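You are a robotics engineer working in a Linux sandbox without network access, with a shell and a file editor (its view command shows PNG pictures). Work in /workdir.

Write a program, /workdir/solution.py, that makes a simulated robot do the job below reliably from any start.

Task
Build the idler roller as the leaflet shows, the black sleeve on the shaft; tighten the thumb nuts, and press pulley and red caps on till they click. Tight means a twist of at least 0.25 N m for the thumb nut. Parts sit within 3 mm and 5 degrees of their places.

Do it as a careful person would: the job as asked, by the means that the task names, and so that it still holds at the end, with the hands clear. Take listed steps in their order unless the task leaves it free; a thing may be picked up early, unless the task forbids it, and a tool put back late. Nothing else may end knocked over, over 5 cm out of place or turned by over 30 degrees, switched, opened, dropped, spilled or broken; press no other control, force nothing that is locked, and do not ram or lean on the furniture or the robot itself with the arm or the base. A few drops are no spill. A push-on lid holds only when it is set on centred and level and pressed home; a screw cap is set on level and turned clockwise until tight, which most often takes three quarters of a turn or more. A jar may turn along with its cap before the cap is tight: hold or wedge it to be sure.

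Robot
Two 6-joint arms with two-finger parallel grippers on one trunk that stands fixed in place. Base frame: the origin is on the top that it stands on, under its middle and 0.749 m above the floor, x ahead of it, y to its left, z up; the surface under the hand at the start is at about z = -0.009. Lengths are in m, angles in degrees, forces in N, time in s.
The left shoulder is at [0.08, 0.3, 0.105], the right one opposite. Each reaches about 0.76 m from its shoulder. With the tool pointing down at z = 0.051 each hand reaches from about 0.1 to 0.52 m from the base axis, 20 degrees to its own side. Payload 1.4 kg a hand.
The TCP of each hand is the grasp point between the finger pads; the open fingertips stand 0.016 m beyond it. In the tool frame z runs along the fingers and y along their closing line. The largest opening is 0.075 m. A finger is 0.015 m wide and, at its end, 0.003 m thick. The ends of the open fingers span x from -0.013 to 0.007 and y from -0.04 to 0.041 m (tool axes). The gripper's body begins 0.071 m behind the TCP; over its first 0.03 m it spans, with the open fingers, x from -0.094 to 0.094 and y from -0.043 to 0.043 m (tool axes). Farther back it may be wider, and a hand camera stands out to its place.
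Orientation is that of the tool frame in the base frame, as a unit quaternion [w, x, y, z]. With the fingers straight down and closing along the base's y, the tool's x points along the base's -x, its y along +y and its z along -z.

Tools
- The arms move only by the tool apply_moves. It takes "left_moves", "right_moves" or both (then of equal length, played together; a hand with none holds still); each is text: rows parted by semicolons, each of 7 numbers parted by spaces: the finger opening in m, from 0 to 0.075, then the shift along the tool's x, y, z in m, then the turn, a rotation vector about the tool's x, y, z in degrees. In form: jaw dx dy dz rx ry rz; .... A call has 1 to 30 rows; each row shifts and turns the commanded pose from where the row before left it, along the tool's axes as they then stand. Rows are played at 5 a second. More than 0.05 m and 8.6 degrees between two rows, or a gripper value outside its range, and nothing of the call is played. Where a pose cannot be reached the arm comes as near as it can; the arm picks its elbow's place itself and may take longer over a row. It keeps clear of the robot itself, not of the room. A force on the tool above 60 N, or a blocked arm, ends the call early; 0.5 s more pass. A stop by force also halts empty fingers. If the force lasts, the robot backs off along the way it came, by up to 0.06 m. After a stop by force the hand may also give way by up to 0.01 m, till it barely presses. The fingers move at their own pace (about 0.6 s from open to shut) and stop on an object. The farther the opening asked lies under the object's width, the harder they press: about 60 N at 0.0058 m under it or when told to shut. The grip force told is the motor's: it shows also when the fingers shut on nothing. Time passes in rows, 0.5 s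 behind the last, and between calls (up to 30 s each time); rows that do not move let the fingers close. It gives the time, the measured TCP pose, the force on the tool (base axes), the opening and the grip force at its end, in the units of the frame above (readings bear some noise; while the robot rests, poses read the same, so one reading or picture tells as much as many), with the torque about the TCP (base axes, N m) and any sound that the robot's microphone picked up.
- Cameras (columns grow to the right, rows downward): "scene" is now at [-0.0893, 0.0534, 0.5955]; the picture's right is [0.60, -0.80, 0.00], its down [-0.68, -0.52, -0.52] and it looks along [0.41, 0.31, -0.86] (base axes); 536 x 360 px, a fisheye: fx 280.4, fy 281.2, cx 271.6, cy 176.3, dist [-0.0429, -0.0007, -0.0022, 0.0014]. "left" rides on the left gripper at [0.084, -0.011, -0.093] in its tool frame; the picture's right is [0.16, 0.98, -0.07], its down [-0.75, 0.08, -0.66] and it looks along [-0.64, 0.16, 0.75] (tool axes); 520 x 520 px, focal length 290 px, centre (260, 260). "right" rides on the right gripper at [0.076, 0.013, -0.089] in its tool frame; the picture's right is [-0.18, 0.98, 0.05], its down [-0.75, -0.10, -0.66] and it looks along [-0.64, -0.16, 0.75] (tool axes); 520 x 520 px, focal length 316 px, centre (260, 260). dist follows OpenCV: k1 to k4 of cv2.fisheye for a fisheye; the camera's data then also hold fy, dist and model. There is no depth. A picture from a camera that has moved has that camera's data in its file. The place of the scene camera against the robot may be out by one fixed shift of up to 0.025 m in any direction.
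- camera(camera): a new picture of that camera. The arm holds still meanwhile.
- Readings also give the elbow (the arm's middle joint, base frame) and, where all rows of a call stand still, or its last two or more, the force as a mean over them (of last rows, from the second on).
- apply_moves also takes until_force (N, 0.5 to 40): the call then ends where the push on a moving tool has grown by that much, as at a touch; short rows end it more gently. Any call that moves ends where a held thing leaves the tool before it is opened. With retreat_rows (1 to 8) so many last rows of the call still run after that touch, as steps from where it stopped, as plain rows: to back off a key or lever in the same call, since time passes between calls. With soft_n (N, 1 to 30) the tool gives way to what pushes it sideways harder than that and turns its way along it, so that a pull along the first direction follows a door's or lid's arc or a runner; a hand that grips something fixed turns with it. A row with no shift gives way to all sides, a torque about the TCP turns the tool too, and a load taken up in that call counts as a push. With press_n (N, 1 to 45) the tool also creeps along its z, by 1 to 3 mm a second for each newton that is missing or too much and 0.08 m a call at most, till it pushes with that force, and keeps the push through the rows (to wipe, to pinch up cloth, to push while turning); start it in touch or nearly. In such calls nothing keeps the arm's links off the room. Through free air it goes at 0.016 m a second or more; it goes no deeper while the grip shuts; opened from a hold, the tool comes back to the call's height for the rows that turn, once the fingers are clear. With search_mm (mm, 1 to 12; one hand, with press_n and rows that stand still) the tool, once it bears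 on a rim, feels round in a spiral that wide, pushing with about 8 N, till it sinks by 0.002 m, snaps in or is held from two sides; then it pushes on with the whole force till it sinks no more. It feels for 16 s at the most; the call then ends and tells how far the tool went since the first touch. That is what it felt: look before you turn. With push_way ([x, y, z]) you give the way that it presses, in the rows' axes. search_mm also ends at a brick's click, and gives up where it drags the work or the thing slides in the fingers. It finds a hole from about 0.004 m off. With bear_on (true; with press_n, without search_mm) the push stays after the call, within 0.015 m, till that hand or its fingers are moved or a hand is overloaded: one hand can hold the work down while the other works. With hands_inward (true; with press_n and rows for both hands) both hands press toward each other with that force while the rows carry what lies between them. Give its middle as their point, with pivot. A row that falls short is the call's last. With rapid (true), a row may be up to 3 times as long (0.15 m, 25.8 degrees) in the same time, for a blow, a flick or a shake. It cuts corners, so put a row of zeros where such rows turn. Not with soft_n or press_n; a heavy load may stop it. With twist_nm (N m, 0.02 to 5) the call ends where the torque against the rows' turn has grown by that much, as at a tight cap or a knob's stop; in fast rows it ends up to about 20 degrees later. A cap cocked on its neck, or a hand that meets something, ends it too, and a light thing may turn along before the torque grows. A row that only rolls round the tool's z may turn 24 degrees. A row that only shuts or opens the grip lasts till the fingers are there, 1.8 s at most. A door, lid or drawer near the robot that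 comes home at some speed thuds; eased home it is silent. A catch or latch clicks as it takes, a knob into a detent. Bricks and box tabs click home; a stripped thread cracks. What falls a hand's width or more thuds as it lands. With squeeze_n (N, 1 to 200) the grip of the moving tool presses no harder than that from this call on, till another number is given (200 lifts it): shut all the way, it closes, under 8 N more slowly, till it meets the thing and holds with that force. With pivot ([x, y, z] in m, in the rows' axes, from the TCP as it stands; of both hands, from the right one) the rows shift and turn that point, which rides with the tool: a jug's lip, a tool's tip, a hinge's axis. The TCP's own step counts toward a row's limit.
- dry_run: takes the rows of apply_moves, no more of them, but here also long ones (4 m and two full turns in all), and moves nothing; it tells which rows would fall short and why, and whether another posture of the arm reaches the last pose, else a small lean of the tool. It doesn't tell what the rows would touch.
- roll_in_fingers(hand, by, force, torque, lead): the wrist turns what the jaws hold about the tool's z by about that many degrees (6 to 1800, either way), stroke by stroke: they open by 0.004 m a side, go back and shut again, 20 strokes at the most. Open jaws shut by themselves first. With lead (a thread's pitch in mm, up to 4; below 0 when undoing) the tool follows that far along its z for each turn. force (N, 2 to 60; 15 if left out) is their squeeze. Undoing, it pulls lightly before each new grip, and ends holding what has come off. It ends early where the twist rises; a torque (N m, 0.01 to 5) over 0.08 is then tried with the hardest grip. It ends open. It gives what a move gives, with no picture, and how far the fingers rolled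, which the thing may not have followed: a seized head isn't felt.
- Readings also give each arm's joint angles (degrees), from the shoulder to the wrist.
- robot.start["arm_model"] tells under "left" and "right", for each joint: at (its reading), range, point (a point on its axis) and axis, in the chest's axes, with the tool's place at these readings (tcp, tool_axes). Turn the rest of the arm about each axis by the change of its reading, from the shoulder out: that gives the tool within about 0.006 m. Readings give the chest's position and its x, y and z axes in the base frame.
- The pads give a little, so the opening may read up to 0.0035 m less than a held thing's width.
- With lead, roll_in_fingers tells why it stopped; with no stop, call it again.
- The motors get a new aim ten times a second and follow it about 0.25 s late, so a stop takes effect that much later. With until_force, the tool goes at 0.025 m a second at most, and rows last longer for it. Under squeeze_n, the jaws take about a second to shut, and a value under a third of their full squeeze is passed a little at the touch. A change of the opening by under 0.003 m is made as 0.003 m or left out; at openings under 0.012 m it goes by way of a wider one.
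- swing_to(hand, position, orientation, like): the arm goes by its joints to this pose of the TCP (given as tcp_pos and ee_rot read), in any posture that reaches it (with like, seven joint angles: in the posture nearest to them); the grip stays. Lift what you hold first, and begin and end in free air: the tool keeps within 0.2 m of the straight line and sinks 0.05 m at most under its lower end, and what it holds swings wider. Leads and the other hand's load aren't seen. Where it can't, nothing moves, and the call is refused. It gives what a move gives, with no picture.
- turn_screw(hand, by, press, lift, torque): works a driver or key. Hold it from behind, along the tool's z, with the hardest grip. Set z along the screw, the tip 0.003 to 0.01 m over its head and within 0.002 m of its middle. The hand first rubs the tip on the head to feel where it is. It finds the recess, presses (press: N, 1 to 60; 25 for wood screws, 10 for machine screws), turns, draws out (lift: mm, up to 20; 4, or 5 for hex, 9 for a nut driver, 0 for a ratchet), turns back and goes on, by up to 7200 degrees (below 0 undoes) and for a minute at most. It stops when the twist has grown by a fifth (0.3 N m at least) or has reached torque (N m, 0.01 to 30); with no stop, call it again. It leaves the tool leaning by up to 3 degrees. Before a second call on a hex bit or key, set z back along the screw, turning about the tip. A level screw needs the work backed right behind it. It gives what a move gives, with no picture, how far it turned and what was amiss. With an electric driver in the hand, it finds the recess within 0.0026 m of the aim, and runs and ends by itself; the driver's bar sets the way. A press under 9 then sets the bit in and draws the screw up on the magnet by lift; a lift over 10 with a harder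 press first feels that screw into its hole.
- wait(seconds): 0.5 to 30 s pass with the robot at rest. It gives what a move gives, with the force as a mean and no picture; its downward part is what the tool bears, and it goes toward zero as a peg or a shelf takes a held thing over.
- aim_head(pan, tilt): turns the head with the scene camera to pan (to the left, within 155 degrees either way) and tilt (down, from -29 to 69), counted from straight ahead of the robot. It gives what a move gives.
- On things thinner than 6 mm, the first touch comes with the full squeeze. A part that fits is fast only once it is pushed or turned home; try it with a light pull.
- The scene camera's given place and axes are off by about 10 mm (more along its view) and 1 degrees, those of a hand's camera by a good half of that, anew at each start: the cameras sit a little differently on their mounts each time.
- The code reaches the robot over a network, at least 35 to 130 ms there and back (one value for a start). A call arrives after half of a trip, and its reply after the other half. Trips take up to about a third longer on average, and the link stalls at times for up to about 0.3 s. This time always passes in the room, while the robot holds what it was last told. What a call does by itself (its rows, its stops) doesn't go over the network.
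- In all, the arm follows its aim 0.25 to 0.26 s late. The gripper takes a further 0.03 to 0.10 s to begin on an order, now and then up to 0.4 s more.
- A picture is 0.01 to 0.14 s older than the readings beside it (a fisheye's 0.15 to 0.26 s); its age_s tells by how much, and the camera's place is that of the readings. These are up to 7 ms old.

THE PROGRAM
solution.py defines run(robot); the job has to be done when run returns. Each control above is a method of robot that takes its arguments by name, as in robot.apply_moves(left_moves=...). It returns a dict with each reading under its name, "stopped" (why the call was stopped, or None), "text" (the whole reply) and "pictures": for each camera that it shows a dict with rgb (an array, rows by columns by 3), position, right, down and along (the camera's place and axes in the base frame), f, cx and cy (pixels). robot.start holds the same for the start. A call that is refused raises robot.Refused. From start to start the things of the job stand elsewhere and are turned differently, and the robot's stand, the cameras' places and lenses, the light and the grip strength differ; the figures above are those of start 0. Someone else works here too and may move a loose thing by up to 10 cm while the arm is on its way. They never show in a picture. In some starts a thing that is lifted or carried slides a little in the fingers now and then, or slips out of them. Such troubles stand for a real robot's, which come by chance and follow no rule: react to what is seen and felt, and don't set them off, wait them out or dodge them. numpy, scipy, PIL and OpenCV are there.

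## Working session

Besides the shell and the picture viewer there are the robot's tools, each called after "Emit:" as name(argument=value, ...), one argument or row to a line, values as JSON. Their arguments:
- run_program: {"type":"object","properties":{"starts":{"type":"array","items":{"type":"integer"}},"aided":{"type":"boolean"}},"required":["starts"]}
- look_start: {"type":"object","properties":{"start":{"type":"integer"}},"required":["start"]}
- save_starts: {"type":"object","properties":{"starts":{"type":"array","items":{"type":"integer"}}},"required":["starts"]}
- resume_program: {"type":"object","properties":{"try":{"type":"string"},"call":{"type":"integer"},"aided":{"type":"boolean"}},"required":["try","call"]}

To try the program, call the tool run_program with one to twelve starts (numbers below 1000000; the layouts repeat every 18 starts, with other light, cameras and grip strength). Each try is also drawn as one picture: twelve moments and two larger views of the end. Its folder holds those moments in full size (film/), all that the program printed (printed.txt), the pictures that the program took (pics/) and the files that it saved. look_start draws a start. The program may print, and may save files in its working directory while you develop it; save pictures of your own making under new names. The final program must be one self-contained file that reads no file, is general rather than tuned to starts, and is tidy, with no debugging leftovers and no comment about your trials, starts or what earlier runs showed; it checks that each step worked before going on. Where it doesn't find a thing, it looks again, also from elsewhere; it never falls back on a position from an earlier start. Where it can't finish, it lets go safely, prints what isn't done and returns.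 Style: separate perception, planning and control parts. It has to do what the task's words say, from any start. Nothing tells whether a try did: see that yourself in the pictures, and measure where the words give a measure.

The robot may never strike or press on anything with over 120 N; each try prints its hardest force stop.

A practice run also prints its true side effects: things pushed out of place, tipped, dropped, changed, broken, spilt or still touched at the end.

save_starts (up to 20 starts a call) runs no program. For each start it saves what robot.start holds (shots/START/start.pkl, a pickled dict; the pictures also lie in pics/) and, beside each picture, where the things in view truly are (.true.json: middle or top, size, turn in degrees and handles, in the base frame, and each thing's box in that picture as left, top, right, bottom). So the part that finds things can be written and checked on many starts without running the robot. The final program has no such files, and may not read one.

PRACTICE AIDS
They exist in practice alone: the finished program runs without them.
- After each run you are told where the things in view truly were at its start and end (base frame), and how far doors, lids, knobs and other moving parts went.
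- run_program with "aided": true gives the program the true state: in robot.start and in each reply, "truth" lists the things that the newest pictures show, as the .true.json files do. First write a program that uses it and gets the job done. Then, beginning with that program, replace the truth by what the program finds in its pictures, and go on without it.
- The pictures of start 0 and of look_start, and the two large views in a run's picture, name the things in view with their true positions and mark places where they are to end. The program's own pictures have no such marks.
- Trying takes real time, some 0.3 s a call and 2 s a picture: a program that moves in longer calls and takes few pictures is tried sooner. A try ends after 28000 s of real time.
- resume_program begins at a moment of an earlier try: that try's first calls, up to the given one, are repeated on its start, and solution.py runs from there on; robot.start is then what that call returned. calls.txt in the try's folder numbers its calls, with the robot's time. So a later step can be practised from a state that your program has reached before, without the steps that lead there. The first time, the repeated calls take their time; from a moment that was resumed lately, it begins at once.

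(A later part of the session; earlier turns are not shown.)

```bash
cd /workdir && cat src/f_*.py
```

```text
# ======================================================================================
# Planning
# ======================================================================================

BODY_BALLS = np.array([(-84, y, -84, 28) for y in (-33, 0, 33)]
                      + [(x, y, -84, 28) for x in (-56, -28, -4) for y in (-33, 33)]
                      + [(x, y, -95, 24) for x in (15, 45, 78) for y in (-14, 14)]
                      + [(-44, 0, -128, 40), (-44, 0, -166, 44)], float)
# The robot refuses to bring these balls, on the hand as it is read, to the feet of its arms.
GUARD_BALLS = np.array([(x, y * sign, z, radius) for sign in (1, -1)
                        for x, y, z, radius in ((-2, 35, 4, 64), (-5, 43, -51, 71), (-57, 38, -50, 73))], float)
ARM_FEET = np.array([(61, y, 48) for y in (-369, -231, 231, 369)], float)
POLE_RADIUS, ARMS_APART, BODY_MARGIN, LOOK_HEIGHT = 60.0, 20.0, 6.0, 45.0
WIDE_OPEN, GAP_TO_TAKE, GAP_TO_LEAVE, GAP_TO_PUSH = 75.0, 11.0, 8.0, 4.0
LIGHT_PUSH, HARDEST_PUSH = 10, 51
EASY_TILT = 33.0  # of a hand that is down at the table
RESERVE = 4.0   # of reach and room, kept for a part that comes to sit a little off in the fingers
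STOPOVER_COST, MOST_STOPOVERS = 4.0, 2
PARKED = np.array([0, -10, 22, -12, 0, 0.0])


@functools.lru_cache(maxsize=None)
def hand_balls(opening):
    """Centres and radii of balls that stand for the hand; those on the fingers are mere points."""
    heights = TIP - np.r_[0:30:2.5, 30:79:8]
    finger = np.array([[np.interp(z, rail[::-1, 2], rail[::-1, k]) for k in range(3)] + [0]
                       for rail in [*FINGER_RAILS, *(FINGER_RAILS[:2] + FINGER_RAILS[:1:-1]) / 2] for z in heights])
    finger[:, 1] += opening / 2
    return np.vstack([finger, finger * [1, -1, 1, 1], BODY_BALLS])


def arm_balls(side, joints):
    shoulder, elbow, wrist = (frame[:3, 3] for frame in link_frames(side, joints)[1:4])
    links = ((wrist, elbow), (elbow, shoulder), (shoulder, arm_base(side) * [1, 1, 0]))
    return np.array([[*(a + (b - a) * share), 45] for a, b in links for share in (0, 0.2, 0.4, 0.6, 0.8)])


def joint_margin(joints):
    return np.nan_to_num(np.minimum(joints - JOINT_LOW, JOINT_HIGH - joints).min(-1), nan=-90)


def joint_path(waypoints, pace=1.0):
    """Joint angles in steps of about a row, from the first waypoint (left out) through the others."""
    path = []
    for a, b in zip(waypoints, waypoints[1:]):
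        count = max(1, int(np.ceil(norm((b - a) / [4.5, 5, 6, 7, 7, 7]) / pace)))
        path += [a + (b - a) * k / count for k in range(1, count + 1)]
    return path


def eased(kind, frames, grasp, lean):
    """A part's resting poses, each leaning by up to so much where that lets the hand stand more upright."""
    result = []
    for frame in frames:
        along = (frame @ grasp)[:3, 2]
        frame = turned(frame, unit(np.cross(along, -Z)) * np.clip(angle(along, -Z) - EASY_TILT, 0, lean), apply(frame, kind.shape.middle))
        result.append(shifted(frame, -Z * (frame[2, 3] + (kind.shape.points @ frame[2, :3]).min())))
    return np.array(result)


@dataclass
class Errand:
    """A part is to be held at these poses in turn; the wish rates the hand's poses at the last one."""

    stations: list
    sides: tuple = tuple(SIDES)
    wish: Callable = lambda tools: 0


@dataclass
class Leg:
    """Which hand takes which thing how, and where it lays it down if it cannot run the errand itself."""

    thing: Thing
    side: str
    grasp: np.ndarray
    width: float
    stopover: Errand | None


class Planner:
    """Chooses hand poses and ways that keep clear of everything known."""

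    def __init__(self, belief, arms):
        self.belief, self.arms = belief, arms
        self.furniture = []     # (shape, pose over the table) of what never moves
        self.parkings = {}
        self.goals = []         # (side, hand pose) of the routes in this attempt
        self.mishaps = []       # (side, hand pose, awkwardness) of those in attempts that failed

    def conclude(self, worked):
        """Ends an attempt. If it failed, the next one is to use other hand poses, above all for the last ones."""
        blamed = [(side, tool, 1 + 5 * 0.5**age) for age, (side, tool) in enumerate(reversed(self.goals))]
        self.goals, self.mishaps = [], [] if worked else self.mishaps + blamed

    def furnish(self, furniture):
        self.furniture = furniture
        self.parkings = {side: self.parking(side) for side in SIDES}

    def fixed_solids(self):
        return [(shape, shifted(frame, Z * self.belief.table)) for shape, frame in self.furniture]

    def room(self, balls, ignored=()):
        """The distance of each ball from all that stands on the table, where that is small."""
        points, radii = balls[..., :3], balls[..., 3]
        distance = norm(points[..., :2]) - POLE_RADIUS
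        for shape, frame in [thing.solid for thing in self.belief.things if thing not in ignored] + self.fixed_solids():
            local = apply(inv(frame), points)
            near = norm(local - np.clip(local, shape.low, shape.high)) < radii + 30
            if near.any():
                distance[near] = np.minimum(distance[near], shape.distance(local[near]))
        return distance - radii

    def placed(self, side, joints, balls):
        """Balls that ride on the hand, followed by those of the arm, in the base frame."""
        return np.vstack([np.c_[apply(self.belief.tool(side, joints), balls[:, :3]), balls[:, 3]],
                          arm_balls(side, joints + self.belief.values[side, "offsets"])])

    def clearance(self, side, joints, opening, held={}, ignored=(), others=None):
        """Least distance from anything else, for each of a list of joint angles and the opening at each.

        The other arm counts where it stands, or else at each of the joint angles in others.
        """
        loads = [apply(grip.pose, thing.kind.shape.points) for thing, grip in held.items()]
        loads = [np.pad(points[::len(points) // 50 + 1], ((0, 0), (0, 1))) for points in loads]
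        balls = np.array([self.placed(side, each, np.vstack([hand_balls(round(width)), *loads]))[:-7]
                          for each, width in zip(joints, np.broadcast_to(opening, len(joints)))])
        distance = np.minimum(self.room(balls, [*held, *ignored]) - BODY_MARGIN * (balls[..., 3] > 0),
                              balls[..., 2] - balls[..., 3] - self.belief.table)
        other = self.arms[OPPOSITE[side]]
        hand = np.vstack([hand_balls(round(other.width))[:-len(BODY_BALLS):5] + [0, 0, 0, 6], BODY_BALLS])
        for each in [other.joints] if others is None else others:
            theirs = self.placed(other.side, each, hand)
            apart = (cdist(balls[..., :3].reshape(-1, 3), theirs[:, :3]) - theirs[:, 3]).min(1)
            distance = np.minimum(distance, apart.reshape(distance.shape) - balls[..., 3] - ARMS_APART)
        guarded = [cdist(ARM_FEET, apply(forward(side, each), GUARD_BALLS[:, :3])) - GUARD_BALLS[:, 3] for each in joints]
        return np.minimum(distance.min(1), np.min(guarded, (1, 2)))

    def strain(self, side, tools, reserve=RESERVE):
        """How awkward each hand pose is for the arm; infinite where it cannot be reached."""
        joints = self.belief.rough_joints(side, tools)
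        margin = joint_margin(joints)
        body = tools[..., :3, :3] @ BODY_BALLS[:, :3].T + tools[..., :3, 3:]
        from_base = np.linalg.norm(body[..., :2, :] - arm_base(side)[:2, None], axis=-2).min(-1)
        strain = ((np.maximum(12 - margin, 0) / 5)**2 + (np.maximum(170 - from_base, 0) / 25)**2
                  + (np.maximum(-45 - joints[..., 2], 0) / 8)**2 + (joints[..., 5] / 200)**2
                  + 6 * (1 + tools[..., 2, 2]))
        above = (body[..., 2, :] - BODY_BALLS[:, 3]).min(-1) - self.belief.table
        spare = np.min([margin, (from_base - 105) / 3, (joints[..., 2] + 70) / 2.5, above + 2], 0)
        return np.where(spare > reserve, strain, np.inf)

    def misgivings(self, side, tools):
        """How awkward hand poses count for being like those of attempts that failed."""
        def unlikeness(tool):
            return (norm(tools[:, :3, 3] - tool[:3, 3]) / 40)**2 + 3 * np.sum((tools - tool)[:, :3, :3]**2, (1, 2))

        return sum(cost * np.exp(-unlikeness(tool)) for whose, tool, cost in self.mishaps if whose == side)

    def choose(self, side, ways, opening, ignored=(), extra=0, others=(), tries=60, reserve=RESERVE):
        """The cost and index of the best of some ways, each a row of hand poses.

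        The other arm counts at each of the joint angles in others, or else as parked.
        """
        ways, others, best = np.array(ways), others or [self.parkings[OPPOSITE[side]]], (np.inf, None)
        strains = self.strain(side, ways, reserve)
        costs = (strains.mean(1) + strains.max(1)) / 2 + self.misgivings(side, ways[:, 0]) + extra
        for index in np.argsort(costs)[:tries]:
            if costs[index] >= best[0]:
                break
            joints = [self.belief.joints(side, tool) for tool in ways[index]]
            clearance = self.clearance(side, joints, opening, ignored=ignored, others=others).min()
            if clearance > reserve - 5:
                best = min(best, (costs[index] + max(4 - clearance, 0)**2 / 4, index), key=lambda each: each[0])
        return best

    def reach(self, side, thing, errand, grasp, width, gap_at_end, reserve):
        """The cost of an errand by this grasp, and the best of the turns that leave the thing looking the same."""
        if side not in errand.sides:
            return np.inf, None
        turns = np.array(thing.kind.symmetries)
        ways = np.array(errand.stations) @ turns[:, None] @ grasp
        openings = [width] * (len(errand.stations) - 1) + [width + gap_at_end]
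        cost, index = self.choose(side, ways, openings, [thing], errand.wish(ways[:, -1]), tries=16, reserve=reserve)
        return cost, None if index is None else turns[index]

    def stopovers(self, kind, holds):
        """Where a part can lie on the free table between the arms.

        Returns the poses, the strain of taking it from there by each hold, and for each
        hold the pose in which to let it go and the strain of that.
        """
        def least_strain(side, frames, grasp, width):
            balls, tools = hand_balls(round(width + GAP_TO_TAKE)), frames @ grasp
            clear = (tools[:, 2, :3] @ balls[:, :3].T + tools[:, 2, 3:] - balls[:, 3]).min(1) > 0
            strains = np.full((len(floors), len(frames)), np.inf)
            strains[:, clear] = self.strain(side, floors[:, None] @ tools[clear])
            return floors @ frames[strains.argmin(1)], strains.min(1) + 5 * (rank >= kind.usual)

        spots = np.array([(x, y, self.belief.table) for x in range(120, 481, 30) for y in range(-150, 151, 30)])
        room = self.room(np.c_[spots + Z * 5, np.full(len(spots), kind.shape.radius + 20)])
        remote = norm((spots[:, :2] - [200, 0]) * [0.4, 1]) - 4 * np.minimum(room, 25) + 1000 * (room < 0)
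        floors = np.array([pose(spot, rot(Z * yaw)) for spot in spots[np.argsort(remote)[:12]] for yaw in range(0, 360, 20)])
        rows = []
        for rank, (rest, lean) in enumerate(zip(kind.rests, kind.leans)):
            lying = kind.lying(rest, 0, np.zeros(3)) @ np.array(kind.symmetries)
            _, taking = zip(*(least_strain(side, lying, grasp, width) for side, grasp, width in holds))
            leaning, leaving = zip(*(least_strain(side, eased(kind, lying, grasp, lean), grasp, width) for side, grasp, width in holds))
            rows.append((floors @ lying[0], *(np.stack(columns, 1) for columns in (taking, leaning, leaving))))
        return [np.concatenate(column) for column in zip(*rows)]

    def first_leg(self, things, errand, stopover_cost, reserve=RESERVE):
        """How the cheapest way, if there is any, begins to run an errand with one of these like things."""
        kind = things[0].kind
        holds = [(side, grasp, width) for side in SIDES for grasp, width in zip(kind.grasps, kind.widths)]
        awkward = np.tile(kind.awkward, len(SIDES))

        def holding(thing, frame, hold):
            side, grasp, width = holds[hold]
            frame = shifted(frame, Z * max(0, self.belief.table - apply(frame, kind.shape.points)[:, 2].min()))
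            return self.reach(side, thing, Errand(way_in(frame, Z * LOOK_HEIGHT)), grasp, width, GAP_TO_TAKE, reserve)

        ending = awkward + [self.reach(side, things[0], errand, grasp, width, GAP_TO_LEAVE, reserve)[0] for side, grasp, width in holds]
        starting = np.array([[holding(thing, thing.pose, hold)[0] for hold in range(len(holds))] for thing in things])
        lying, taking, leaning, leaving = self.stopovers(kind, holds)
        for _ in range(300):
            to_go = ending
            for _ in range(MOST_STOPOVERS):
                onward = taking + to_go
                through = awkward + leaving + stopover_cost + onward.min(1, keepdims=True)
                to_go = np.minimum(ending, through.min(0))
            which, hold = np.unravel_index(np.argmin(starting + to_go), starting.shape)
            if not np.isfinite(starting[which, hold] + to_go[hold]):
                break
            thing, stop, direct = things[which], through[:, hold].argmin(), ending[hold] <= to_go[hold]
            if not direct and holding(thing, leaning[stop, hold], hold)[1] is None:
                leaving[stop, hold] = np.inf
            elif not direct and holding(thing, lying[stop], onward[stop].argmin())[1] is None:
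                taking[stop, onward[stop].argmin()] = np.inf
            else:
                thing.pose = thing.pose @ holding(thing, thing.pose, hold)[1]
                return Leg(thing, *holds[hold], None if direct else Errand(way_in(leaning[stop, hold], Z * 25)))
        return self.first_leg(things, errand, stopover_cost, 1) if reserve > 1 else None

    def view(self, side, mount, point, distance, yaw=0, pitch=15):
        """A hand pose whose camera sees the point in front of the fingers; yaw is from the arm's own."""
        outward = bearing(point - arm_base(side))
        tools, extra = [], []
        for tilt, spin, ahead, share in itertools.product(range(0, 61, 5), range(-100, 101, 20), (22, 30), (1, 0.85, 1.2)):
            seen = mount[:3, 3] + rot(Y * -ahead) @ Z * distance * share
            tools.append(pose(point, rot(Z * outward) @ rot(Y * -tilt) @ rot(Z * spin) @ DOWN) @ pose(-seen))
            extra.append(((tilt - pitch) / 15)**2 + ((spin - yaw) / 30)**2 + (ahead > 22) + (share != 1))
        low = np.array(tools)[:, 2, 3] < point[2] + 0.25 * distance
        _, index = self.choose(side, [way_in(tool, Z * -20) for tool in tools], WIDE_OPEN, extra=np.where(low, np.inf, extra))
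        return None if index is None else tools[index]

    def pushing(self, side, point, way, force, opening, others, run_up):
        """A hand pose whose fingertips come to stand just before a face at this point, and can push it along a way."""
        corners = np.array([(x, y * (opening / 2 + 1), TIP) for x in (-5, 7) for y in (-1, 1)])
        tools = []
        for rise, yaw in itertools.product(range(15, 90, 5), range(0, 360, 10)):
            along = heading(bearing(way) + yaw) * np.cos(np.radians(rise)) - Z * np.sin(np.radians(rise))
            if angle(along, way) > (35 if way[2] < -0.5 else 70):
                continue
            for roll in range(0, 360, 180 if opening else 20):
                closing = rot(along * roll) @ unit(np.cross(way, along))
                axes = np.array([np.cross(closing, along), closing, along]).T
                ahead = corners @ axes.T @ way
                foremost = axes @ np.average(corners, 0, np.exp(ahead / 2))
                tools.append(pose(point - foremost - way * (ahead.max() - foremost @ way + GAP_TO_PUSH), axes))
        tools = np.array(tools)
        tools, extra = tools[np.isfinite(self.strain(side, tools))], []
        for tool, joints in zip(tools, self.belief.rough_joints(side, tools)):
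            torques = force * way @ self.belief.levers(side, joints, point)
            give = torques / STIFFNESS
            extra.append(4 * np.radians(give) @ torques - 6 * tool[2, 2] if joint_margin(joints + give) > 2 else np.inf)
        ways = [[shifted(tool, Z * 5 - (20 + run_up) * way), shifted(tool, -(8 + run_up) * way), tool] for tool in tools]
        index = self.choose(side, ways, opening, extra=np.array(extra), others=others, tries=1000)[1] if ways else None
        return None if index is None else tools[index]

    def stroke(self, side, frames, grasp, opening, ignored):
        """The longest row of turns, clockwise, through which a hand can spin a thing at each of these poses."""
        spins = bearing(frames[0][:3, 3] - arm_base(side)) - bearing(-(frames[0] @ grasp)[:3, 0]) + np.arange(112, -113, -8)
        turns = np.array([turn(Z * spin) for spin in spins])
        able = [self.choose(side, [way], opening, ignored, -self.misgivings(side, way[:1]))[0] < 14
                for way in np.array(frames) @ turns[:, None] @ grasp]
        rows = [list(row) for can, row in itertools.groupby(range(len(spins)), lambda index: able[index]) if can]
        return turns[max(rows, key=len, default=[])]

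    def parking(self, side):
        """Joint angles at which the arm stands folded, as far out of the other's way as it can freely swing."""
        sweep = [PARKED + [SIDES[side] * yaw, 0, 0, 0, 0, 0] for yaw in range(0, 61, 10)]
        free = np.minimum.accumulate(np.minimum(self.clearance(side, sweep, WIDE_OPEN, others=()), 25))
        return sweep[np.flatnonzero(free == free[0])[-1]]

    def route(self, arm, goal, margin=20.0):
        """A joint path to the goal angles."""
        start, opening = arm.joints, max(arm.width, arm.opening)
        self.goals.append((arm.side, self.belief.tool(arm.side, goal)))
        at_start, at_goal = self.clearance(arm.side, [start, goal], opening, arm.held)
        if at_goal < -5 or joint_margin(goal) < 0:
            raise NoWay(f"the {arm.side} arm has no room where it should go")

        def shortfall(vias):
            path = joint_path([start, *vias, goal], 0.4)
            gone = np.cumsum(norm(np.diff([forward(arm.side, each)[:3, 3] for each in [start, *path]], axis=0)))
            wanted = np.minimum(np.minimum(at_start - 2 + 0.1 * gone, at_goal - 2 + 0.1 * (gone[-1] - gone)), margin)
            return np.max(wanted - self.clearance(arm.side, path, opening, arm.held))

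        def ways():
            yield []
            for lift in (4, 8, 13, 20, 30):
                yield [each - [0, lift, 0, 0, 0, 0] for each in (start, goal)]
            random = np.random.default_rng(0)
            for _ in range(40):
                a, b = (each - [0, random.uniform(0, 20), random.uniform(-3, 8), 0, 0, 0] for each in (start, goal))
                a[0], b[0] = [a[0], b[0]] + np.clip(b[0] - a[0], -24, 24) * random.choice([0, 0, 0.25, 0.5], 2) * [1, -1]
                drawn_in = random.uniform(0, 1) * np.array([0, 1, 1, 1, 1, 0])
                yield [a, a + (PARKED - a) * drawn_in, b + (PARKED - b) * drawn_in, b]

        tried = []
        for vias in ways():
            tried.append((shortfall(vias), vias))
            if tried[-1][0] <= 0:
                break
        worst, vias = min(tried, key=lambda each: each[0])
        if worst > 10:
            raise NoWay(f"no free way for the {arm.side} arm")
        return joint_path([start, *vias, goal])
```

```bash
cd /workdir && cat src/e_*.py
```

```text
# ======================================================================================
# Perception: what is believed about the arms and the things
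# ======================================================================================

LINK_MASSES = ((1, (0, 0, 130), 1.2), (2, (120, 0, 55), 0.9), (3, (20, 0, -65), 0.85), (5, (0, 0, -80), 0.8))
USUAL_TORQUES = np.array([0, 8, 5.5, 0, 0, 0])
SAG = np.array([0, 0.06, 0.11, 0.42, 0.94, 0])     # degrees for each N m that the readings miss
STIFFNESS = np.radians([72, 80, 72, 14, 10, 10])    # N m for each degree that a joint is off its aim


def weight_torques(side, joints):
    frames, torques = link_frames(side, joints), np.zeros(6)
    for link, point, mass in LINK_MASSES:
        rise = np.degrees(jacobian(side, joints, apply(frames[link], point))[2, :link + 1])
        torques[:link + 1] -= rise * mass * 9.81e-3
    return torques


@dataclass(eq=False)
class Thing:
    kind: Kind
    pose: np.ndarray
    place: np.ndarray | None = None     # on the bed, once it is built in
    support: float = 0.0                # of its last fit

    @property
    def middle(self):
        return apply(self.pose, self.kind.shape.middle)

    @property
    def solid(self):
        return self.kind.shape, self.pose


class Belief:
    """A Kalman filter over the arms' errors, the kit's size, the table's height and the things' poses."""

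    WOBBLE = 0.12   # error of a joint that changes as the joint turns

    def __init__(self):
        self.covariance, self.slots, self.values, self.things = np.zeros((0, 0)), {}, {}, []
        for side in SIDES:
            self.add((side, "offsets"), np.zeros(6), spread((2.5, 2, 2), (2.5, 2.5, 3)))
            self.add((side, "wobble"), np.zeros(6), spread(self.WOBBLE, self.WOBBLE))
            self.add((side, "base"), pose(arm_base(side), rot(Y * -1.2)), spread(4, (0.2, 0.4, 0.1)))
            self.add((side, "hand"), np.eye(4), spread(1.2, 0.4))
        self.add("scale", np.array([0.975]), [[0.035**2]])
        self.add("table", np.array([-5.0]), [[6.0**2]])
        self.resize()
        self.bed = Thing(BED, np.eye(4))

    @property
    def scale(self):
        return self.values["scale"][0]

    @property
    def table(self):
        return self.values["table"][0]

    def all(self, kind):
        return [thing for thing in self.things if thing.kind is kind]

    def loose(self, kinds=PARTS):
        return [thing for thing in self.things if thing.kind in kinds and thing.place is None]

    def resize(self):
        for kind in (BED, *PARTS):
            kind.resize(self.scale)

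    def add(self, key, value, covariance):
        size = len(self.covariance)
        self.slots[key], self.values[key] = slice(size, size + len(covariance)), value
        self.covariance = block_diag(self.covariance, covariance)

    def joint_errors(self, side, joints):
        return (self.values[side, "offsets"] + self.values[side, "wobble"]
                + SAG * (weight_torques(side, joints) - USUAL_TORQUES))

    def stand(self, side):
        return self.values[side, "base"] @ pose(-arm_base(side))

    def tool(self, side, joints):
        """Where the hand truly is at these joint readings."""
        return self.stand(side) @ forward(side, joints + self.joint_errors(side, joints)) @ self.values[side, "hand"]

    def rough_joints(self, side, tools):
        nominal = inv(self.stand(side)) @ tools @ inv(self.values[side, "hand"])
        return inverse(side, nominal) - self.values[side, "offsets"]

    def joints(self, side, tool):
        """The joint readings at which the hand truly is at this pose."""
        rough = self.rough_joints(side, tool)
        if np.isnan(rough).any():
            raise Trouble("a pose is out of reach")
        return rough + self.values[side, "offsets"] - self.joint_errors(side, rough)

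    def levers(self, side, joints, point):
        """The joints' torques (N m) for each newton of a force at this point of the hand."""
        stand = self.stand(side)
        slopes = jacobian(side, joints + self.joint_errors(side, joints), apply(inv(stand), point))
        return np.degrees(stand[:3, :3] @ slopes[:3]) / 1000

    def arm_moved(self, side, travel):
        slot, kept = self.slots[side, "wobble"], np.exp(-travel / 10)
        self.values[side, "wobble"] *= kept
        self.covariance[slot] *= kept[:, None]
        self.covariance[:, slot] *= kept
        self.covariance[slot, slot] += np.diag(self.WOBBLE**2 * (1 - kept**2))

    def put(self, thing, frame, doubt=spread(40, 20)):
        """Forgets where the thing was."""
        if thing not in self.slots:
            self.add(thing, None, doubt)
        if thing not in self.things:
            self.things.append(thing)
        thing.pose, thing.place, slot = frame, None, self.slots[thing]
        self.covariance[slot] = self.covariance[:, slot] = 0
        self.covariance[slot, slot] = doubt

    def shake(self, thing, shift, yaw):
        """The thing may have slid over the table by about this much."""
        slot = self.slots[thing]
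        self.covariance[slot, slot] += spread((shift, shift, 0), (0, 0, yaw))

    def mount(self, thing, place):
        """From now on the thing goes with the bed."""
        thing.pose, thing.place = self.bed.pose @ place, place

    def matrix(self, slopes):
        result = np.zeros((len(next(iter(slopes.values()))), len(self.covariance)))
        for key, slope in slopes.items():
            result[:, self.slots[key]] = slope
        return result

    def doubt(self, slopes):
        return slopes @ self.covariance @ slopes.T

    def learn(self, slopes, before, change, after=0):
        """A quantity with these slopes and the covariance before is now changed, with the one after."""
        gain = self.covariance @ slopes.T @ np.linalg.inv(before)
        self.covariance -= gain @ (before - after) @ gain.T
        self.covariance = (self.covariance + self.covariance.T) / 2
        step = gain @ change
        for key, slot in self.slots.items():
            if isinstance(key, Thing):
                key.pose = key.kind.nearest(moved(key.pose, step[slot]), key.pose)
            elif self.values[key].ndim == 2:
                self.values[key] = moved(self.values[key], step[slot])
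            else:
                self.values[key] = self.values[key] + step[slot]
        for thing in self.things:
            if thing.place is not None:
                self.mount(thing, thing.place)
        if abs(self.scale - BED.shape.scale) > 0.0004:
            self.resize()

    def constrain(self, slopes, change, noise):
        slopes = self.matrix(slopes)
        self.learn(slopes, self.doubt(slopes) + noise, change)

    def lay(self, thing, resting, height_doubt, tilt_doubt):
        """The thing has the height over the table and the tilt of this resting pose."""
        self.constrain({thing: np.eye(6)[2:5], "table": [[-1], [0], [0]]}, difference(resting, thing.pose)[2:5],
                       block_diag(height_doubt**2, tilt_doubt[3:5, 3:5]))

    def tie(self, thing, place, doubt):
        """The thing is about at this place on the bed."""
        self.put(thing, self.bed.pose @ place)
        self.constrain({thing: np.eye(6), self.bed: -lever(thing.pose, self.bed.pose)}, np.zeros(6), doubt)

    def hand_slopes(self, side, joints, frame):
        """How the place of a pose, as reckoned through this arm, depends on the arm's errors."""
        tool, by_joints = self.tool(side, joints), jacobian(side, joints + self.values[side, "offsets"], frame[:3, 3])
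        return {(side, "offsets"): -by_joints, (side, "wobble"): -by_joints,
                (side, "base"): -lever(frame, self.values[side, "base"]),
                (side, "hand"): -lever(frame, tool) @ np.kron(np.eye(2), tool[:3, :3])}

    def sight(self, side, joints, eye, thing):
        """Slopes and covariance of the pose at which a hand camera should see the thing."""
        ray = np.r_[thing.pose[:3, 3] - eye, 0, 0, 0][:, None]
        slopes = self.matrix({**self.hand_slopes(side, joints, thing.pose), thing: np.eye(6),
                              "scale": -ray / self.scale})
        return slopes, self.doubt(slopes) + ray @ ray.T * thing.kind.size_doubt**2 + spread(0.15, 12 / thing.kind.shape.radius)


class Eyes:
    """Takes pictures with the hand cameras and keeps the belief up to date."""

    def __init__(self, robot, belief):
        self.robot, self.belief, self.mounts, self.whites = robot, belief, {}, {}

    def shot(self, camera):
        return self.robot.camera(camera=camera)["pictures"][camera]

    def finger_picture(self, arm):
        """A picture with the stated camera pose in the tool frame."""
        data = self.shot(arm.side)
        mount = inv(forward(arm.side, arm.motors)) @ camera_frame(data)
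        return Picture(data["rgb"], data["f"], (data["cx"], data["cy"]), mount)

    def picture(self, arm):
        picture = self.finger_picture(arm)
        picture.white = self.whites[arm.side]
        self.locate(picture, arm)
        return picture

    def locate(self, picture, arm):
        tool = arm.tool
        picture.camera = tool @ self.mounts[arm.side]
        picture.blockers = [(hand_shape(arm.side, round(arm.width)), tool)]
        for thing, grip in arm.held.items():
            thing.pose = tool @ grip.pose

    def in_front_of(self, picture, thing):
        """The other things that may hide a part of this one."""
        def cone(other):
            return np.degrees(np.arcsin(min(1, other.kind.shape.radius / norm(other.middle - picture.eye))))

        return [other.solid for other in self.belief.things if other is not thing
                and angle(other.middle - picture.eye, thing.middle - picture.eye) < cone(other) + cone(thing)]

    def match(self, picture, thing, doubt, starts=(), leniency=LIKELY):
        """The thing's fit in the picture, if it is seen about where it is believed to be."""
        def surprise(fit):
            change = difference(fit.pose, thing.pose)
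            return change @ np.linalg.solve(doubt, change)

        blockers = self.in_front_of(picture, thing)
        across = np.cross(np.eye(3), unit(thing.middle - picture.eye))
        reach = min(45, 1.5 + 2.5 * np.sqrt(np.trace(across @ doubt[:3, :3] @ across.T)))
        fits = [refine(picture, thing.kind.shape, start, thing.pose, doubt, blockers) for start in starts]
        fit = max(fits or [track(picture, thing.kind, thing.pose, doubt, reach, blockers)],
                  key=lambda fit: fit.support - 0.004 * surprise(fit))
        return fit if surprise(fit) < 60 and plausible(picture, thing.kind, fit, blockers, leniency) else None

    def follow(self, picture, arm, thing, *starts, leniency=LIKELY):
        """Whether a thing that is not in the hand is seen; if so, the belief learns from it."""
        slopes, doubt = self.belief.sight(arm.side, arm.joints, picture.eye, thing)
        fit = self.match(picture, thing, doubt, starts, leniency)
        if fit:
            thing.support = fit.support
            self.belief.learn(slopes, doubt, difference(fit.pose, thing.pose), fit.covariance)
            self.locate(picture, arm)
        return fit

    def better_pose(self, picture, thing, fit):
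        """Another pose of a loose thing, if one matches the picture clearly better than this fit does."""
        def merit(frame, support):
            # The gleams on a shell's back are easily taken for the edges of its hollow.
            return support - 0.14 * (kind is SHELL and frame[2, 1] < -0.5)

        kind, starts, doubt = thing.kind, [thing.pose], spread(4, (2, 2, 8))
        if kind is SHAFT:
            starts = [thing.pose @ pose(Z * slid) for slid in (0, 14, -14)]
        if kind is SHELL and abs(thing.pose[2, 2]) < 0.7:
            hollow_up = turned(thing.pose, swing(thing.pose[:3, 1], Z * np.sign(thing.pose[2, 1])), thing.middle)
            hollow_up = hollow_up if hollow_up[2, 1] < 0 else kind.reversed(hollow_up)
            starts = [kind.reversed(hollow_up)] + [turned(hollow_up, hollow_up[:3, 2] * roll, thing.middle) for roll in range(-24, 25, 12)]
        blockers = self.in_front_of(picture, thing)
        rivals = [track(picture, kind, start, doubt + spread(0, (0, 0, 8 * (merit(start, 0) < 0)), start), 8, blockers) for start in starts]
        best = max(rivals, key=lambda rival: merit(rival.pose, rival.support))
        better = not fit or merit(best.pose, best.support) > merit(fit.pose, fit.support) + 0.07
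        return best.pose if better and best.shown > 0.6 and plausible(picture, kind, best, blockers) else None

    def follow_held(self, picture, arm, thing):
        """Whether a held thing is seen; if so, its pose in the fingers is corrected."""
        tool = arm.tool
        axes = np.kron(np.eye(2), tool[:3, :3])
        doubt = axes @ arm.held[thing].covariance @ axes.T
        fit = self.match(picture, thing, doubt + spread(0.1, 0.2, tool), leniency=EXPECTED)
        sliding = doubt + spread((3, 0.3, 3), (1, 8, 1), tool)
        slid = self.match(picture, thing, sliding)
        if slid and (not fit or slid.support > fit.support + 0.03):
            fit = slid
        if not fit or fit.support < 0.72:
            blockers = self.in_front_of(picture, thing)
            swung = max((track(picture, thing.kind, turned(thing.pose, tool[:3, 1] * tilt, thing.middle), sliding, 8, blockers)
                         for tilt in range(-36, 37, 12)), key=lambda each: each.support)
            if swung.support > (fit.support if fit else 0) + 0.08 and plausible(picture, thing.kind, swung, blockers):
                fit = swung
        if fit:
            arm.held[thing] = Fit(inv(tool) @ fit.pose, axes.T @ fit.covariance @ axes)
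            self.locate(picture, arm)
        return fit
```

```bash
cd /workdir && cat src/g_*.py; cat dev/off.py; cat dev/ed.py
```

```text
# ======================================================================================
# Control
# ======================================================================================

READING_SIGNS = {"left": (-1, 1, 1, 1, 1, 1), "right": (1, 1, 1, 1, -1, -1)}
FRICTION = np.array([0.42, 0.24, 0.25, 0.66, 0.73, 0.76])   # by which a joint trails its aim,
GRIND = np.array([0, 0.122, 0.132, 0.32, 0.6, 0])           # and more for each N m that it bears
DROOP = np.array([0, 0.03, 0.05, 0.12, 0.45, 0])            # for each N m of the arm's own weight
BACKLASH = np.array([0.2, 0.04, 0.01, 0.05, 0.14, 0.15])
SHOULDER = np.eye(6)[1]
BUCKLING_FORCE = 70.0                                       # at which the wrist would give way sideways
SCATTER = np.array([0.13, 0.19, 0.22, 0.19, 0.13, 0.19])   # of where a joint comes to rest


class Arm:
    """One arm, steered joint by joint: each aim leads its joint by what friction holds it back."""

    def __init__(self, link, side, belief):
        self.link, self.side, self.belief = link, side, belief
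        self.held = {}                  # thing -> its fit in the tool frame
        self.slack = np.zeros(6)        # where each joint stands in its backlash, from -1 to 1
        self.load = 0.0                 # N, borne while the fingers grip
        self.friction = np.zeros(6)     # what a joint is found to trail more than usual,
        self.bias = np.zeros(6)         # and more going forward but less going back
        self.motors = self.motor_angles(link.robot.start)
        self.read(link.robot.start)
        self.aim, self.opening = self.motors, WIDE_OPEN

    @property
    def joints(self):
        return self.motors - BACKLASH * self.slack

    @property
    def tool(self):
        return self.belief.tool(self.side, self.joints)

    def burden(self, joints):
        """How far friction holds each joint back, and how far weight pulls it off its aim."""
        load = self.load * (self.opening == 0 and self.width > 3)
        own, extra = weight_torques(self.side, joints), -load * self.belief.levers(self.side, joints, forward(self.side, joints)[:3, 3])[2]
        return FRICTION + self.friction + GRIND * abs(own + extra), DROOP * own + extra / STIFFNESS

    def trail(self, joints, way):
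        friction, droop = self.burden(joints)
        return friction + way * (self.bias - droop)

    def motor_angles(self, reply):
        """The joint readings, made finer with the tool's reading."""
        angles = np.array(reply[f"{self.side}_joint angles"])[[0, 1, 3, 4, 5, 6]]
        angles = (angles - [0, 0, 90, 90, 90, 0]) * READING_SIGNS[self.side]
        told = pose(np.array(reply[f"{self.side}_tcp_pos"]) * 1000,
                    Rotation.from_quat(np.roll(reply[f"{self.side}_ee_rot"], -1)).as_matrix())
        slopes = jacobian(self.side, angles, told[:3, 3])
        weighted = slopes.T @ np.linalg.inv(spread(0.1, 0.06))
        return angles + np.linalg.solve(weighted @ slopes + np.eye(6) / 0.03**2,
                                        weighted @ difference(told, forward(self.side, angles)))

    def read(self, reply, path=()):
        """Takes in the readings after a move along about this path."""
        motors = self.motor_angles(reply)
        steps = np.diff([self.joints, *(path if len(path) > 1 else [self.joints])], axis=0)
        shares = (abs(steps) + 1e-6) / (abs(steps) + 1e-6).sum(0)
        steps = steps + (motors - self.motors - steps.sum(0)) * shares
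        for step in steps:
            self.slack = np.clip(self.slack + step / BACKLASH, -1, 1)
        self.belief.arm_moved(self.side, abs(steps).sum(0))
        self.motors = motors
        self.width = reply[f"{self.side}_gripper_width"] * 1000
        self.moment = np.array(reply[f"{self.side}_moment"])

    def renew_aim(self):
        """In free air: tells the robot the aim outright, as stops and long rows of steps leave it a little off."""
        self.aim = np.clip(self.aim, JOINT_LOW + 2, JOINT_HIGH - 2)
        tool = forward(self.side, self.aim)
        self.link.call("swing_to", {self: ()}, hand=self.side, position=(tool[:3, 3] / 1000).tolist(),
                       orientation=np.roll(Rotation.from_matrix(tool[:3, :3]).as_quat(), 1).tolist())

    def rows_to(self, aim):
        aim = np.clip(aim, JOINT_LOW, JOINT_HIGH)
        step = inv(forward(self.side, self.aim)) @ forward(self.side, aim)
        if norm(step[:3, 3]) > 48 or norm(rotvec(step)) > 8.4 or abs(aim - self.aim).max() > 15:
            return self.rows_to((self.aim + aim) / 2) + self.rows_to(aim)
        self.aim = aim
        return [" ".join(f"{value:.6f}" for value in (self.opening / 1000, *step[:3, 3] / 1000, *rotvec(step)))]

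    def aims_along(self, path):
        at, lead, aims = self.joints, self.aim - self.joints, []
        for joints in path:
            moving, way = abs(joints - at) > 0.08, np.sign(joints - at)
            lead = np.where(moving, way * (self.trail(joints, way) + BACKLASH), lead)
            at = np.where(moving, joints, at)
            aims.append(at + lead)
        return aims

    def play(self, aims, path=(), rest=2, **options):
        self.link.play({self: aims}, rest, {self: path}, **options)

    def follow(self, path, rest=2):
        self.play(self.aims_along(path), path, rest)

    def glide(self, tool, step=10.0):
        """Moves the hand on a straight line."""
        self.follow([self.belief.joints(self.side, each) for each in line(self.tool, tool, step)])

    def sink(self, depth):
        """Lowers the hand by the shoulder alone, so that the other joints add no scatter."""
        step = SHOULDER * depth / -jacobian(self.side, self.joints, self.tool[:3, 3])[2, 1]
        self.follow(joint_path([self.joints, self.joints + step], 0.1 if depth > 0 else 0.4))

    def raised(self, frame, height):
        """The pose from which a carried pose sinks by this height to the frame."""
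        shoulder = link_frames(self.side, self.joints + self.belief.values[self.side, "offsets"])[1]
        axis, pivot = shoulder[:3, 1], shoulder[:3, 3]
        return turned(frame, axis * np.degrees(height / np.cross(axis, frame[:3, 3] - pivot)[2]), pivot)

    def levers(self, carried=np.eye(4)):
        return self.belief.levers(self.side, self.joints, (self.tool @ carried)[:3, 3])

    def lead_for(self, force):
        """How far the aims have to lead the joints for the hand to give this force."""
        return force @ self.levers() / STIFFNESS

    def set_jaws(self, opening, **options):
        rows = 2 + int(abs(opening - self.width) / 25)
        self.opening = float(np.clip(opening, 0, WIDE_OPEN))
        self.play([self.aim], rest=rows, **options)

    def misfit(self, goal, tolerances, carried):
        """The error of a pose that the hand carries, and the joints' effect on it, in tolerances."""
        frame = self.tool @ carried
        weights = np.kron(np.eye(2), goal[:3, :3].T) / np.array(tolerances)[:, None]
        true_joints = self.joints + self.belief.joint_errors(self.side, self.joints)
        return weights @ difference(goal, frame), weights @ jacobian(self.side, true_joints, frame[:3, 3])

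    def settle(self, goal, tolerances, carried=np.eye(4), tries=8):
        """Nudges as few joints as will do, till the carried pose is at the goal (tolerances in its axes)."""
        for _ in range(tries):
            error, slopes = self.misfit(goal, tolerances, carried)
            if norm(error) < 1:
                return True
            self.nudge(best_nudge(error, slopes), free=True)
        return norm(self.misfit(goal, tolerances, carried)[0]) < 1

    def nudge(self, step, free=False):
        way, before = np.sign(step), self.motors
        trail, ahead = self.trail(self.joints, way), way * (self.aim - self.motors)
        lead = np.maximum(trail, (trail + 2 * ahead) / 3)
        self.play([np.where(way == 0, self.aim, self.joints + step + way * (lead + BACKLASH))])
        went = way * (self.motors - before) > 0.05
        trailing = np.clip(way * (self.aim - self.motors) - trail, -0.4, 0.4)
        if free:
            self.friction = np.clip(self.friction + 0.06 * went * trailing, -0.18, 0.25)
            self.bias = np.clip(self.bias + 0.2 * went * trailing * way, -0.6, 0.6)


def best_nudge(error, slopes):
    """The joint steps that leave the least error to be expected, as each moved joint adds its scatter."""
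    options = []
    for chosen in list(itertools.product((0, 1), repeat=6))[1:]:
        used = slopes * chosen
        step = np.linalg.solve(used.T @ used + 0.02 * np.eye(6), used.T @ error)
        left = error - used @ step
        options.append((left @ left + 0.02 * step @ step + 0.4 * np.sum((used * SCATTER)**2), step))
    useful = [option for option in options if norm(error - slopes @ option[1]) < max(0.8, 0.5 * norm(error))]
    return min(useful or options, key=lambda option: option[0])[1]


class Push:
    """A hand that stands in touch at a pose which it carries, and pushes as the aims lead its joints."""

    def __init__(self, arm, carried, way):
        self.arm, self.tool, self.carried, self.way = arm, arm.tool, carried, way
        self.levers = arm.levers(carried)
        self.steering = np.zeros(3)     # force that keeps the hand from drifting

    @property
    def gone(self):
        return ((self.arm.tool - self.tool) @ self.carried)[:3, 3]

    @property
    def drift(self):
        return self.gone - self.way * (self.gone @ self.way)

    def aim(self, force, aside=0, shift=0):
        """The aim for a force along the way and another aside, with the hand shifted from where it began."""
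        force = self.way * force + aside + self.steering
        joints = self.arm.belief.joints(self.arm.side, shifted(self.tool, shift))
        friction, droop = self.arm.burden(joints)
        return joints + force @ self.levers / STIFFNESS + SHOULDER * friction * np.clip(-force[2] / 2.5, -1, 1) - droop

    def steer(self, shift, force):
        """Adds the force that shifts the hand by this much; the harder it pushes, the more easily it gives."""
        compliance = np.radians(self.levers / STIFFNESS) @ self.levers.T * 1000
        self.steering = self.steering + np.linalg.solve(compliance, shift) * (1 - force / BUCKLING_FORCE)


class Link:
    """The way to the robot: it plays the arms' aims, keeps their readings fresh and listens for a click."""

    def __init__(self, robot, belief):
        self.robot, self.clicked = robot, False
        self.arms = {side: Arm(self, side, belief) for side in SIDES}

    def call(self, name, paths, **arguments):
        """Makes a call that moves some arms along about these paths."""
        try:
            reply = getattr(self.robot, name)(**arguments)
            problem = reply["stopped"] or ("out of reach" in reply["text"] and "a pose was out of reach")
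        except self.robot.Refused as refusal:
            reply, problem = self.robot.wait(seconds=0.5), str(refusal)
        self.clicked |= bool(re.search("heard:.*(snap|click)", reply["text"]))
        for arm in self.arms.values():
            arm.read(reply, () if problem else paths.get(arm, ()))
        if problem:
            for arm in paths:
                arm.aim = arm.motors
            raise Trouble(problem)

    def play(self, aims, rest=2, paths={}, **options):
        """Plays the aims of one arm or both, then rests for some rows."""
        rows = {arm: [row for aim in aims[arm] for row in arm.rows_to(aim)] for arm in aims}
        count = max(map(len, rows.values())) + rest
        for arm in rows:
            rows[arm] += arm.rows_to(arm.aim) * (count - len(rows[arm]))
        for first in range(0, count, 30):
            moves = {f"{arm.side}_moves": ";".join(rows[arm][first:first + 30]) for arm in rows}
            self.call("apply_moves", {arm: paths.get(arm, ())[first:first + 30] for arm in rows}, **moves, **options)

    def ramp(self, aims, rows=4):
        self.play({arm: np.linspace(arm.aim, aim, rows + 1)[1:] for arm, aim in aims.items()})

    def relax(self, *arms):
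        """Takes the push off hands that stand in touch."""
        self.play({arm: [arm.motors - arm.burden(arm.joints)[1]] for arm in arms}, rest=0)

    def wriggle(self, pushes, force, offsets, done):
        """Keeps pushing while the first hand feels its way from offset to offset, till something is done."""
        feeler, drag = pushes[0], 1.2
        if not done():
            self.ramp({push.arm: push.aim(force) for push in pushes})
        for offset in offsets:
            if done():
                return True
            way = unit(offset - feeler.drift)
            self.ramp({feeler.arm: feeler.aim(force, way * drag, offset)}, rows=3)
            drag = np.clip(drag + 0.2 * (offset - feeler.drift) @ way, 0.5, 4)
        return done()

    def press(self, travel, push, *backing):
        """Pushes ever harder till a click is heard or the hand slips, then eases off. A backing hand stands its ground."""
        pushes = (push, *backing)
        for force in range(3, HARDEST_PUSH + 1, 3):
            self.ramp({each.arm: each.aim(force, shift=each.way * 3) for each in pushes}, rows=2)
            if self.clicked or push.gone @ push.way > travel or max(norm(each.drift) for each in pushes) > 8:
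                break
            push.steer(-push.drift, force)
            for each in backing:
                each.steer(each.way * (2 + force / 15) - each.gone, force)
        self.ramp({each.arm: each.aim(0, -each.steering) for each in pushes}, rows=10)


# offline: load a checkpoint;  b=loadck(path)
exec(open('/workdir/dev/lib.py').read());use('abcdefghij',globals())
import os;os.chdir('/tmp')
exec(open('/workdir/dev/harness.py').read());DV.robot=None;print=_print
def loadck(p):
    b=_U(open('/workdir/runs/'+p,'rb')).load();b.belief.resize();b.planner.goals=[];b.planner.mishaps=[];b.furnish();return b
def at_call(b,run,call):
    """puts things and arms as they were in the picture nearest to the call"""
    R=[r for r in load(run,'pics.pkl') if 'side' in r];r=min(R,key=lambda r:abs(r['call']-call))
    K={k.name:k for k in (BED,*PARTS)};b.belief.things=[b.bed]+[Thing(K[n],p) for n,p in r['things'] if n!='bed']
    for s,a in b.arms.items():
        a.slack=np.zeros(6);a.motors=a.aim=r['joints'] if s==r['side'] else b.planner.parking(s)
    return r
import glob
def ck(run,i):
    f=sorted(glob.glob('/workdir/runs/%s/ck*'%run));return loadck(f[min(i,len(f)-1)][14:])
def desc(l): return l and (l.side[0],[i for i,g in enumerate(l.thing.kind.grasps) if np.allclose(g,l.grasp)][0],l.stopover and l.stopover.stations[-1][:3,3].round().tolist())
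import glob
def ed(letter,*pairs):
    p=glob.glob(f'/workdir/src/{letter}_*.py')[0] if len(letter)==1 else letter;s=open(p).read()
    for a,b in zip(pairs[::2],pairs[1::2]):
        assert s.count(a)==1,(s.count(a),a)
        s=s.replace(a,b)
    open(p,'w').write(s)
def redef(letter,text):
    """replace the def (function or method) with the same name and indent"""
    import re
    p=glob.glob(f'/workdir/src/{letter}_*.py')[0];s=open(p).read();text=text.strip('\n')
    ind,name=re.match(r'( *)def (\w+)',text).groups()
    m=list(re.finditer(rf'^{ind}def {name}\(.*\n(?:(?:{ind} .*)?\n)*',s,re.M));assert len(m)==1,(name,len(m));m=m[0]
    tail=len(m.group())-len(m.group().rstrip('\n'))
    open(p,'w').write(s[:m.start()]+text+'\n'*tail+s[m.end():])
```

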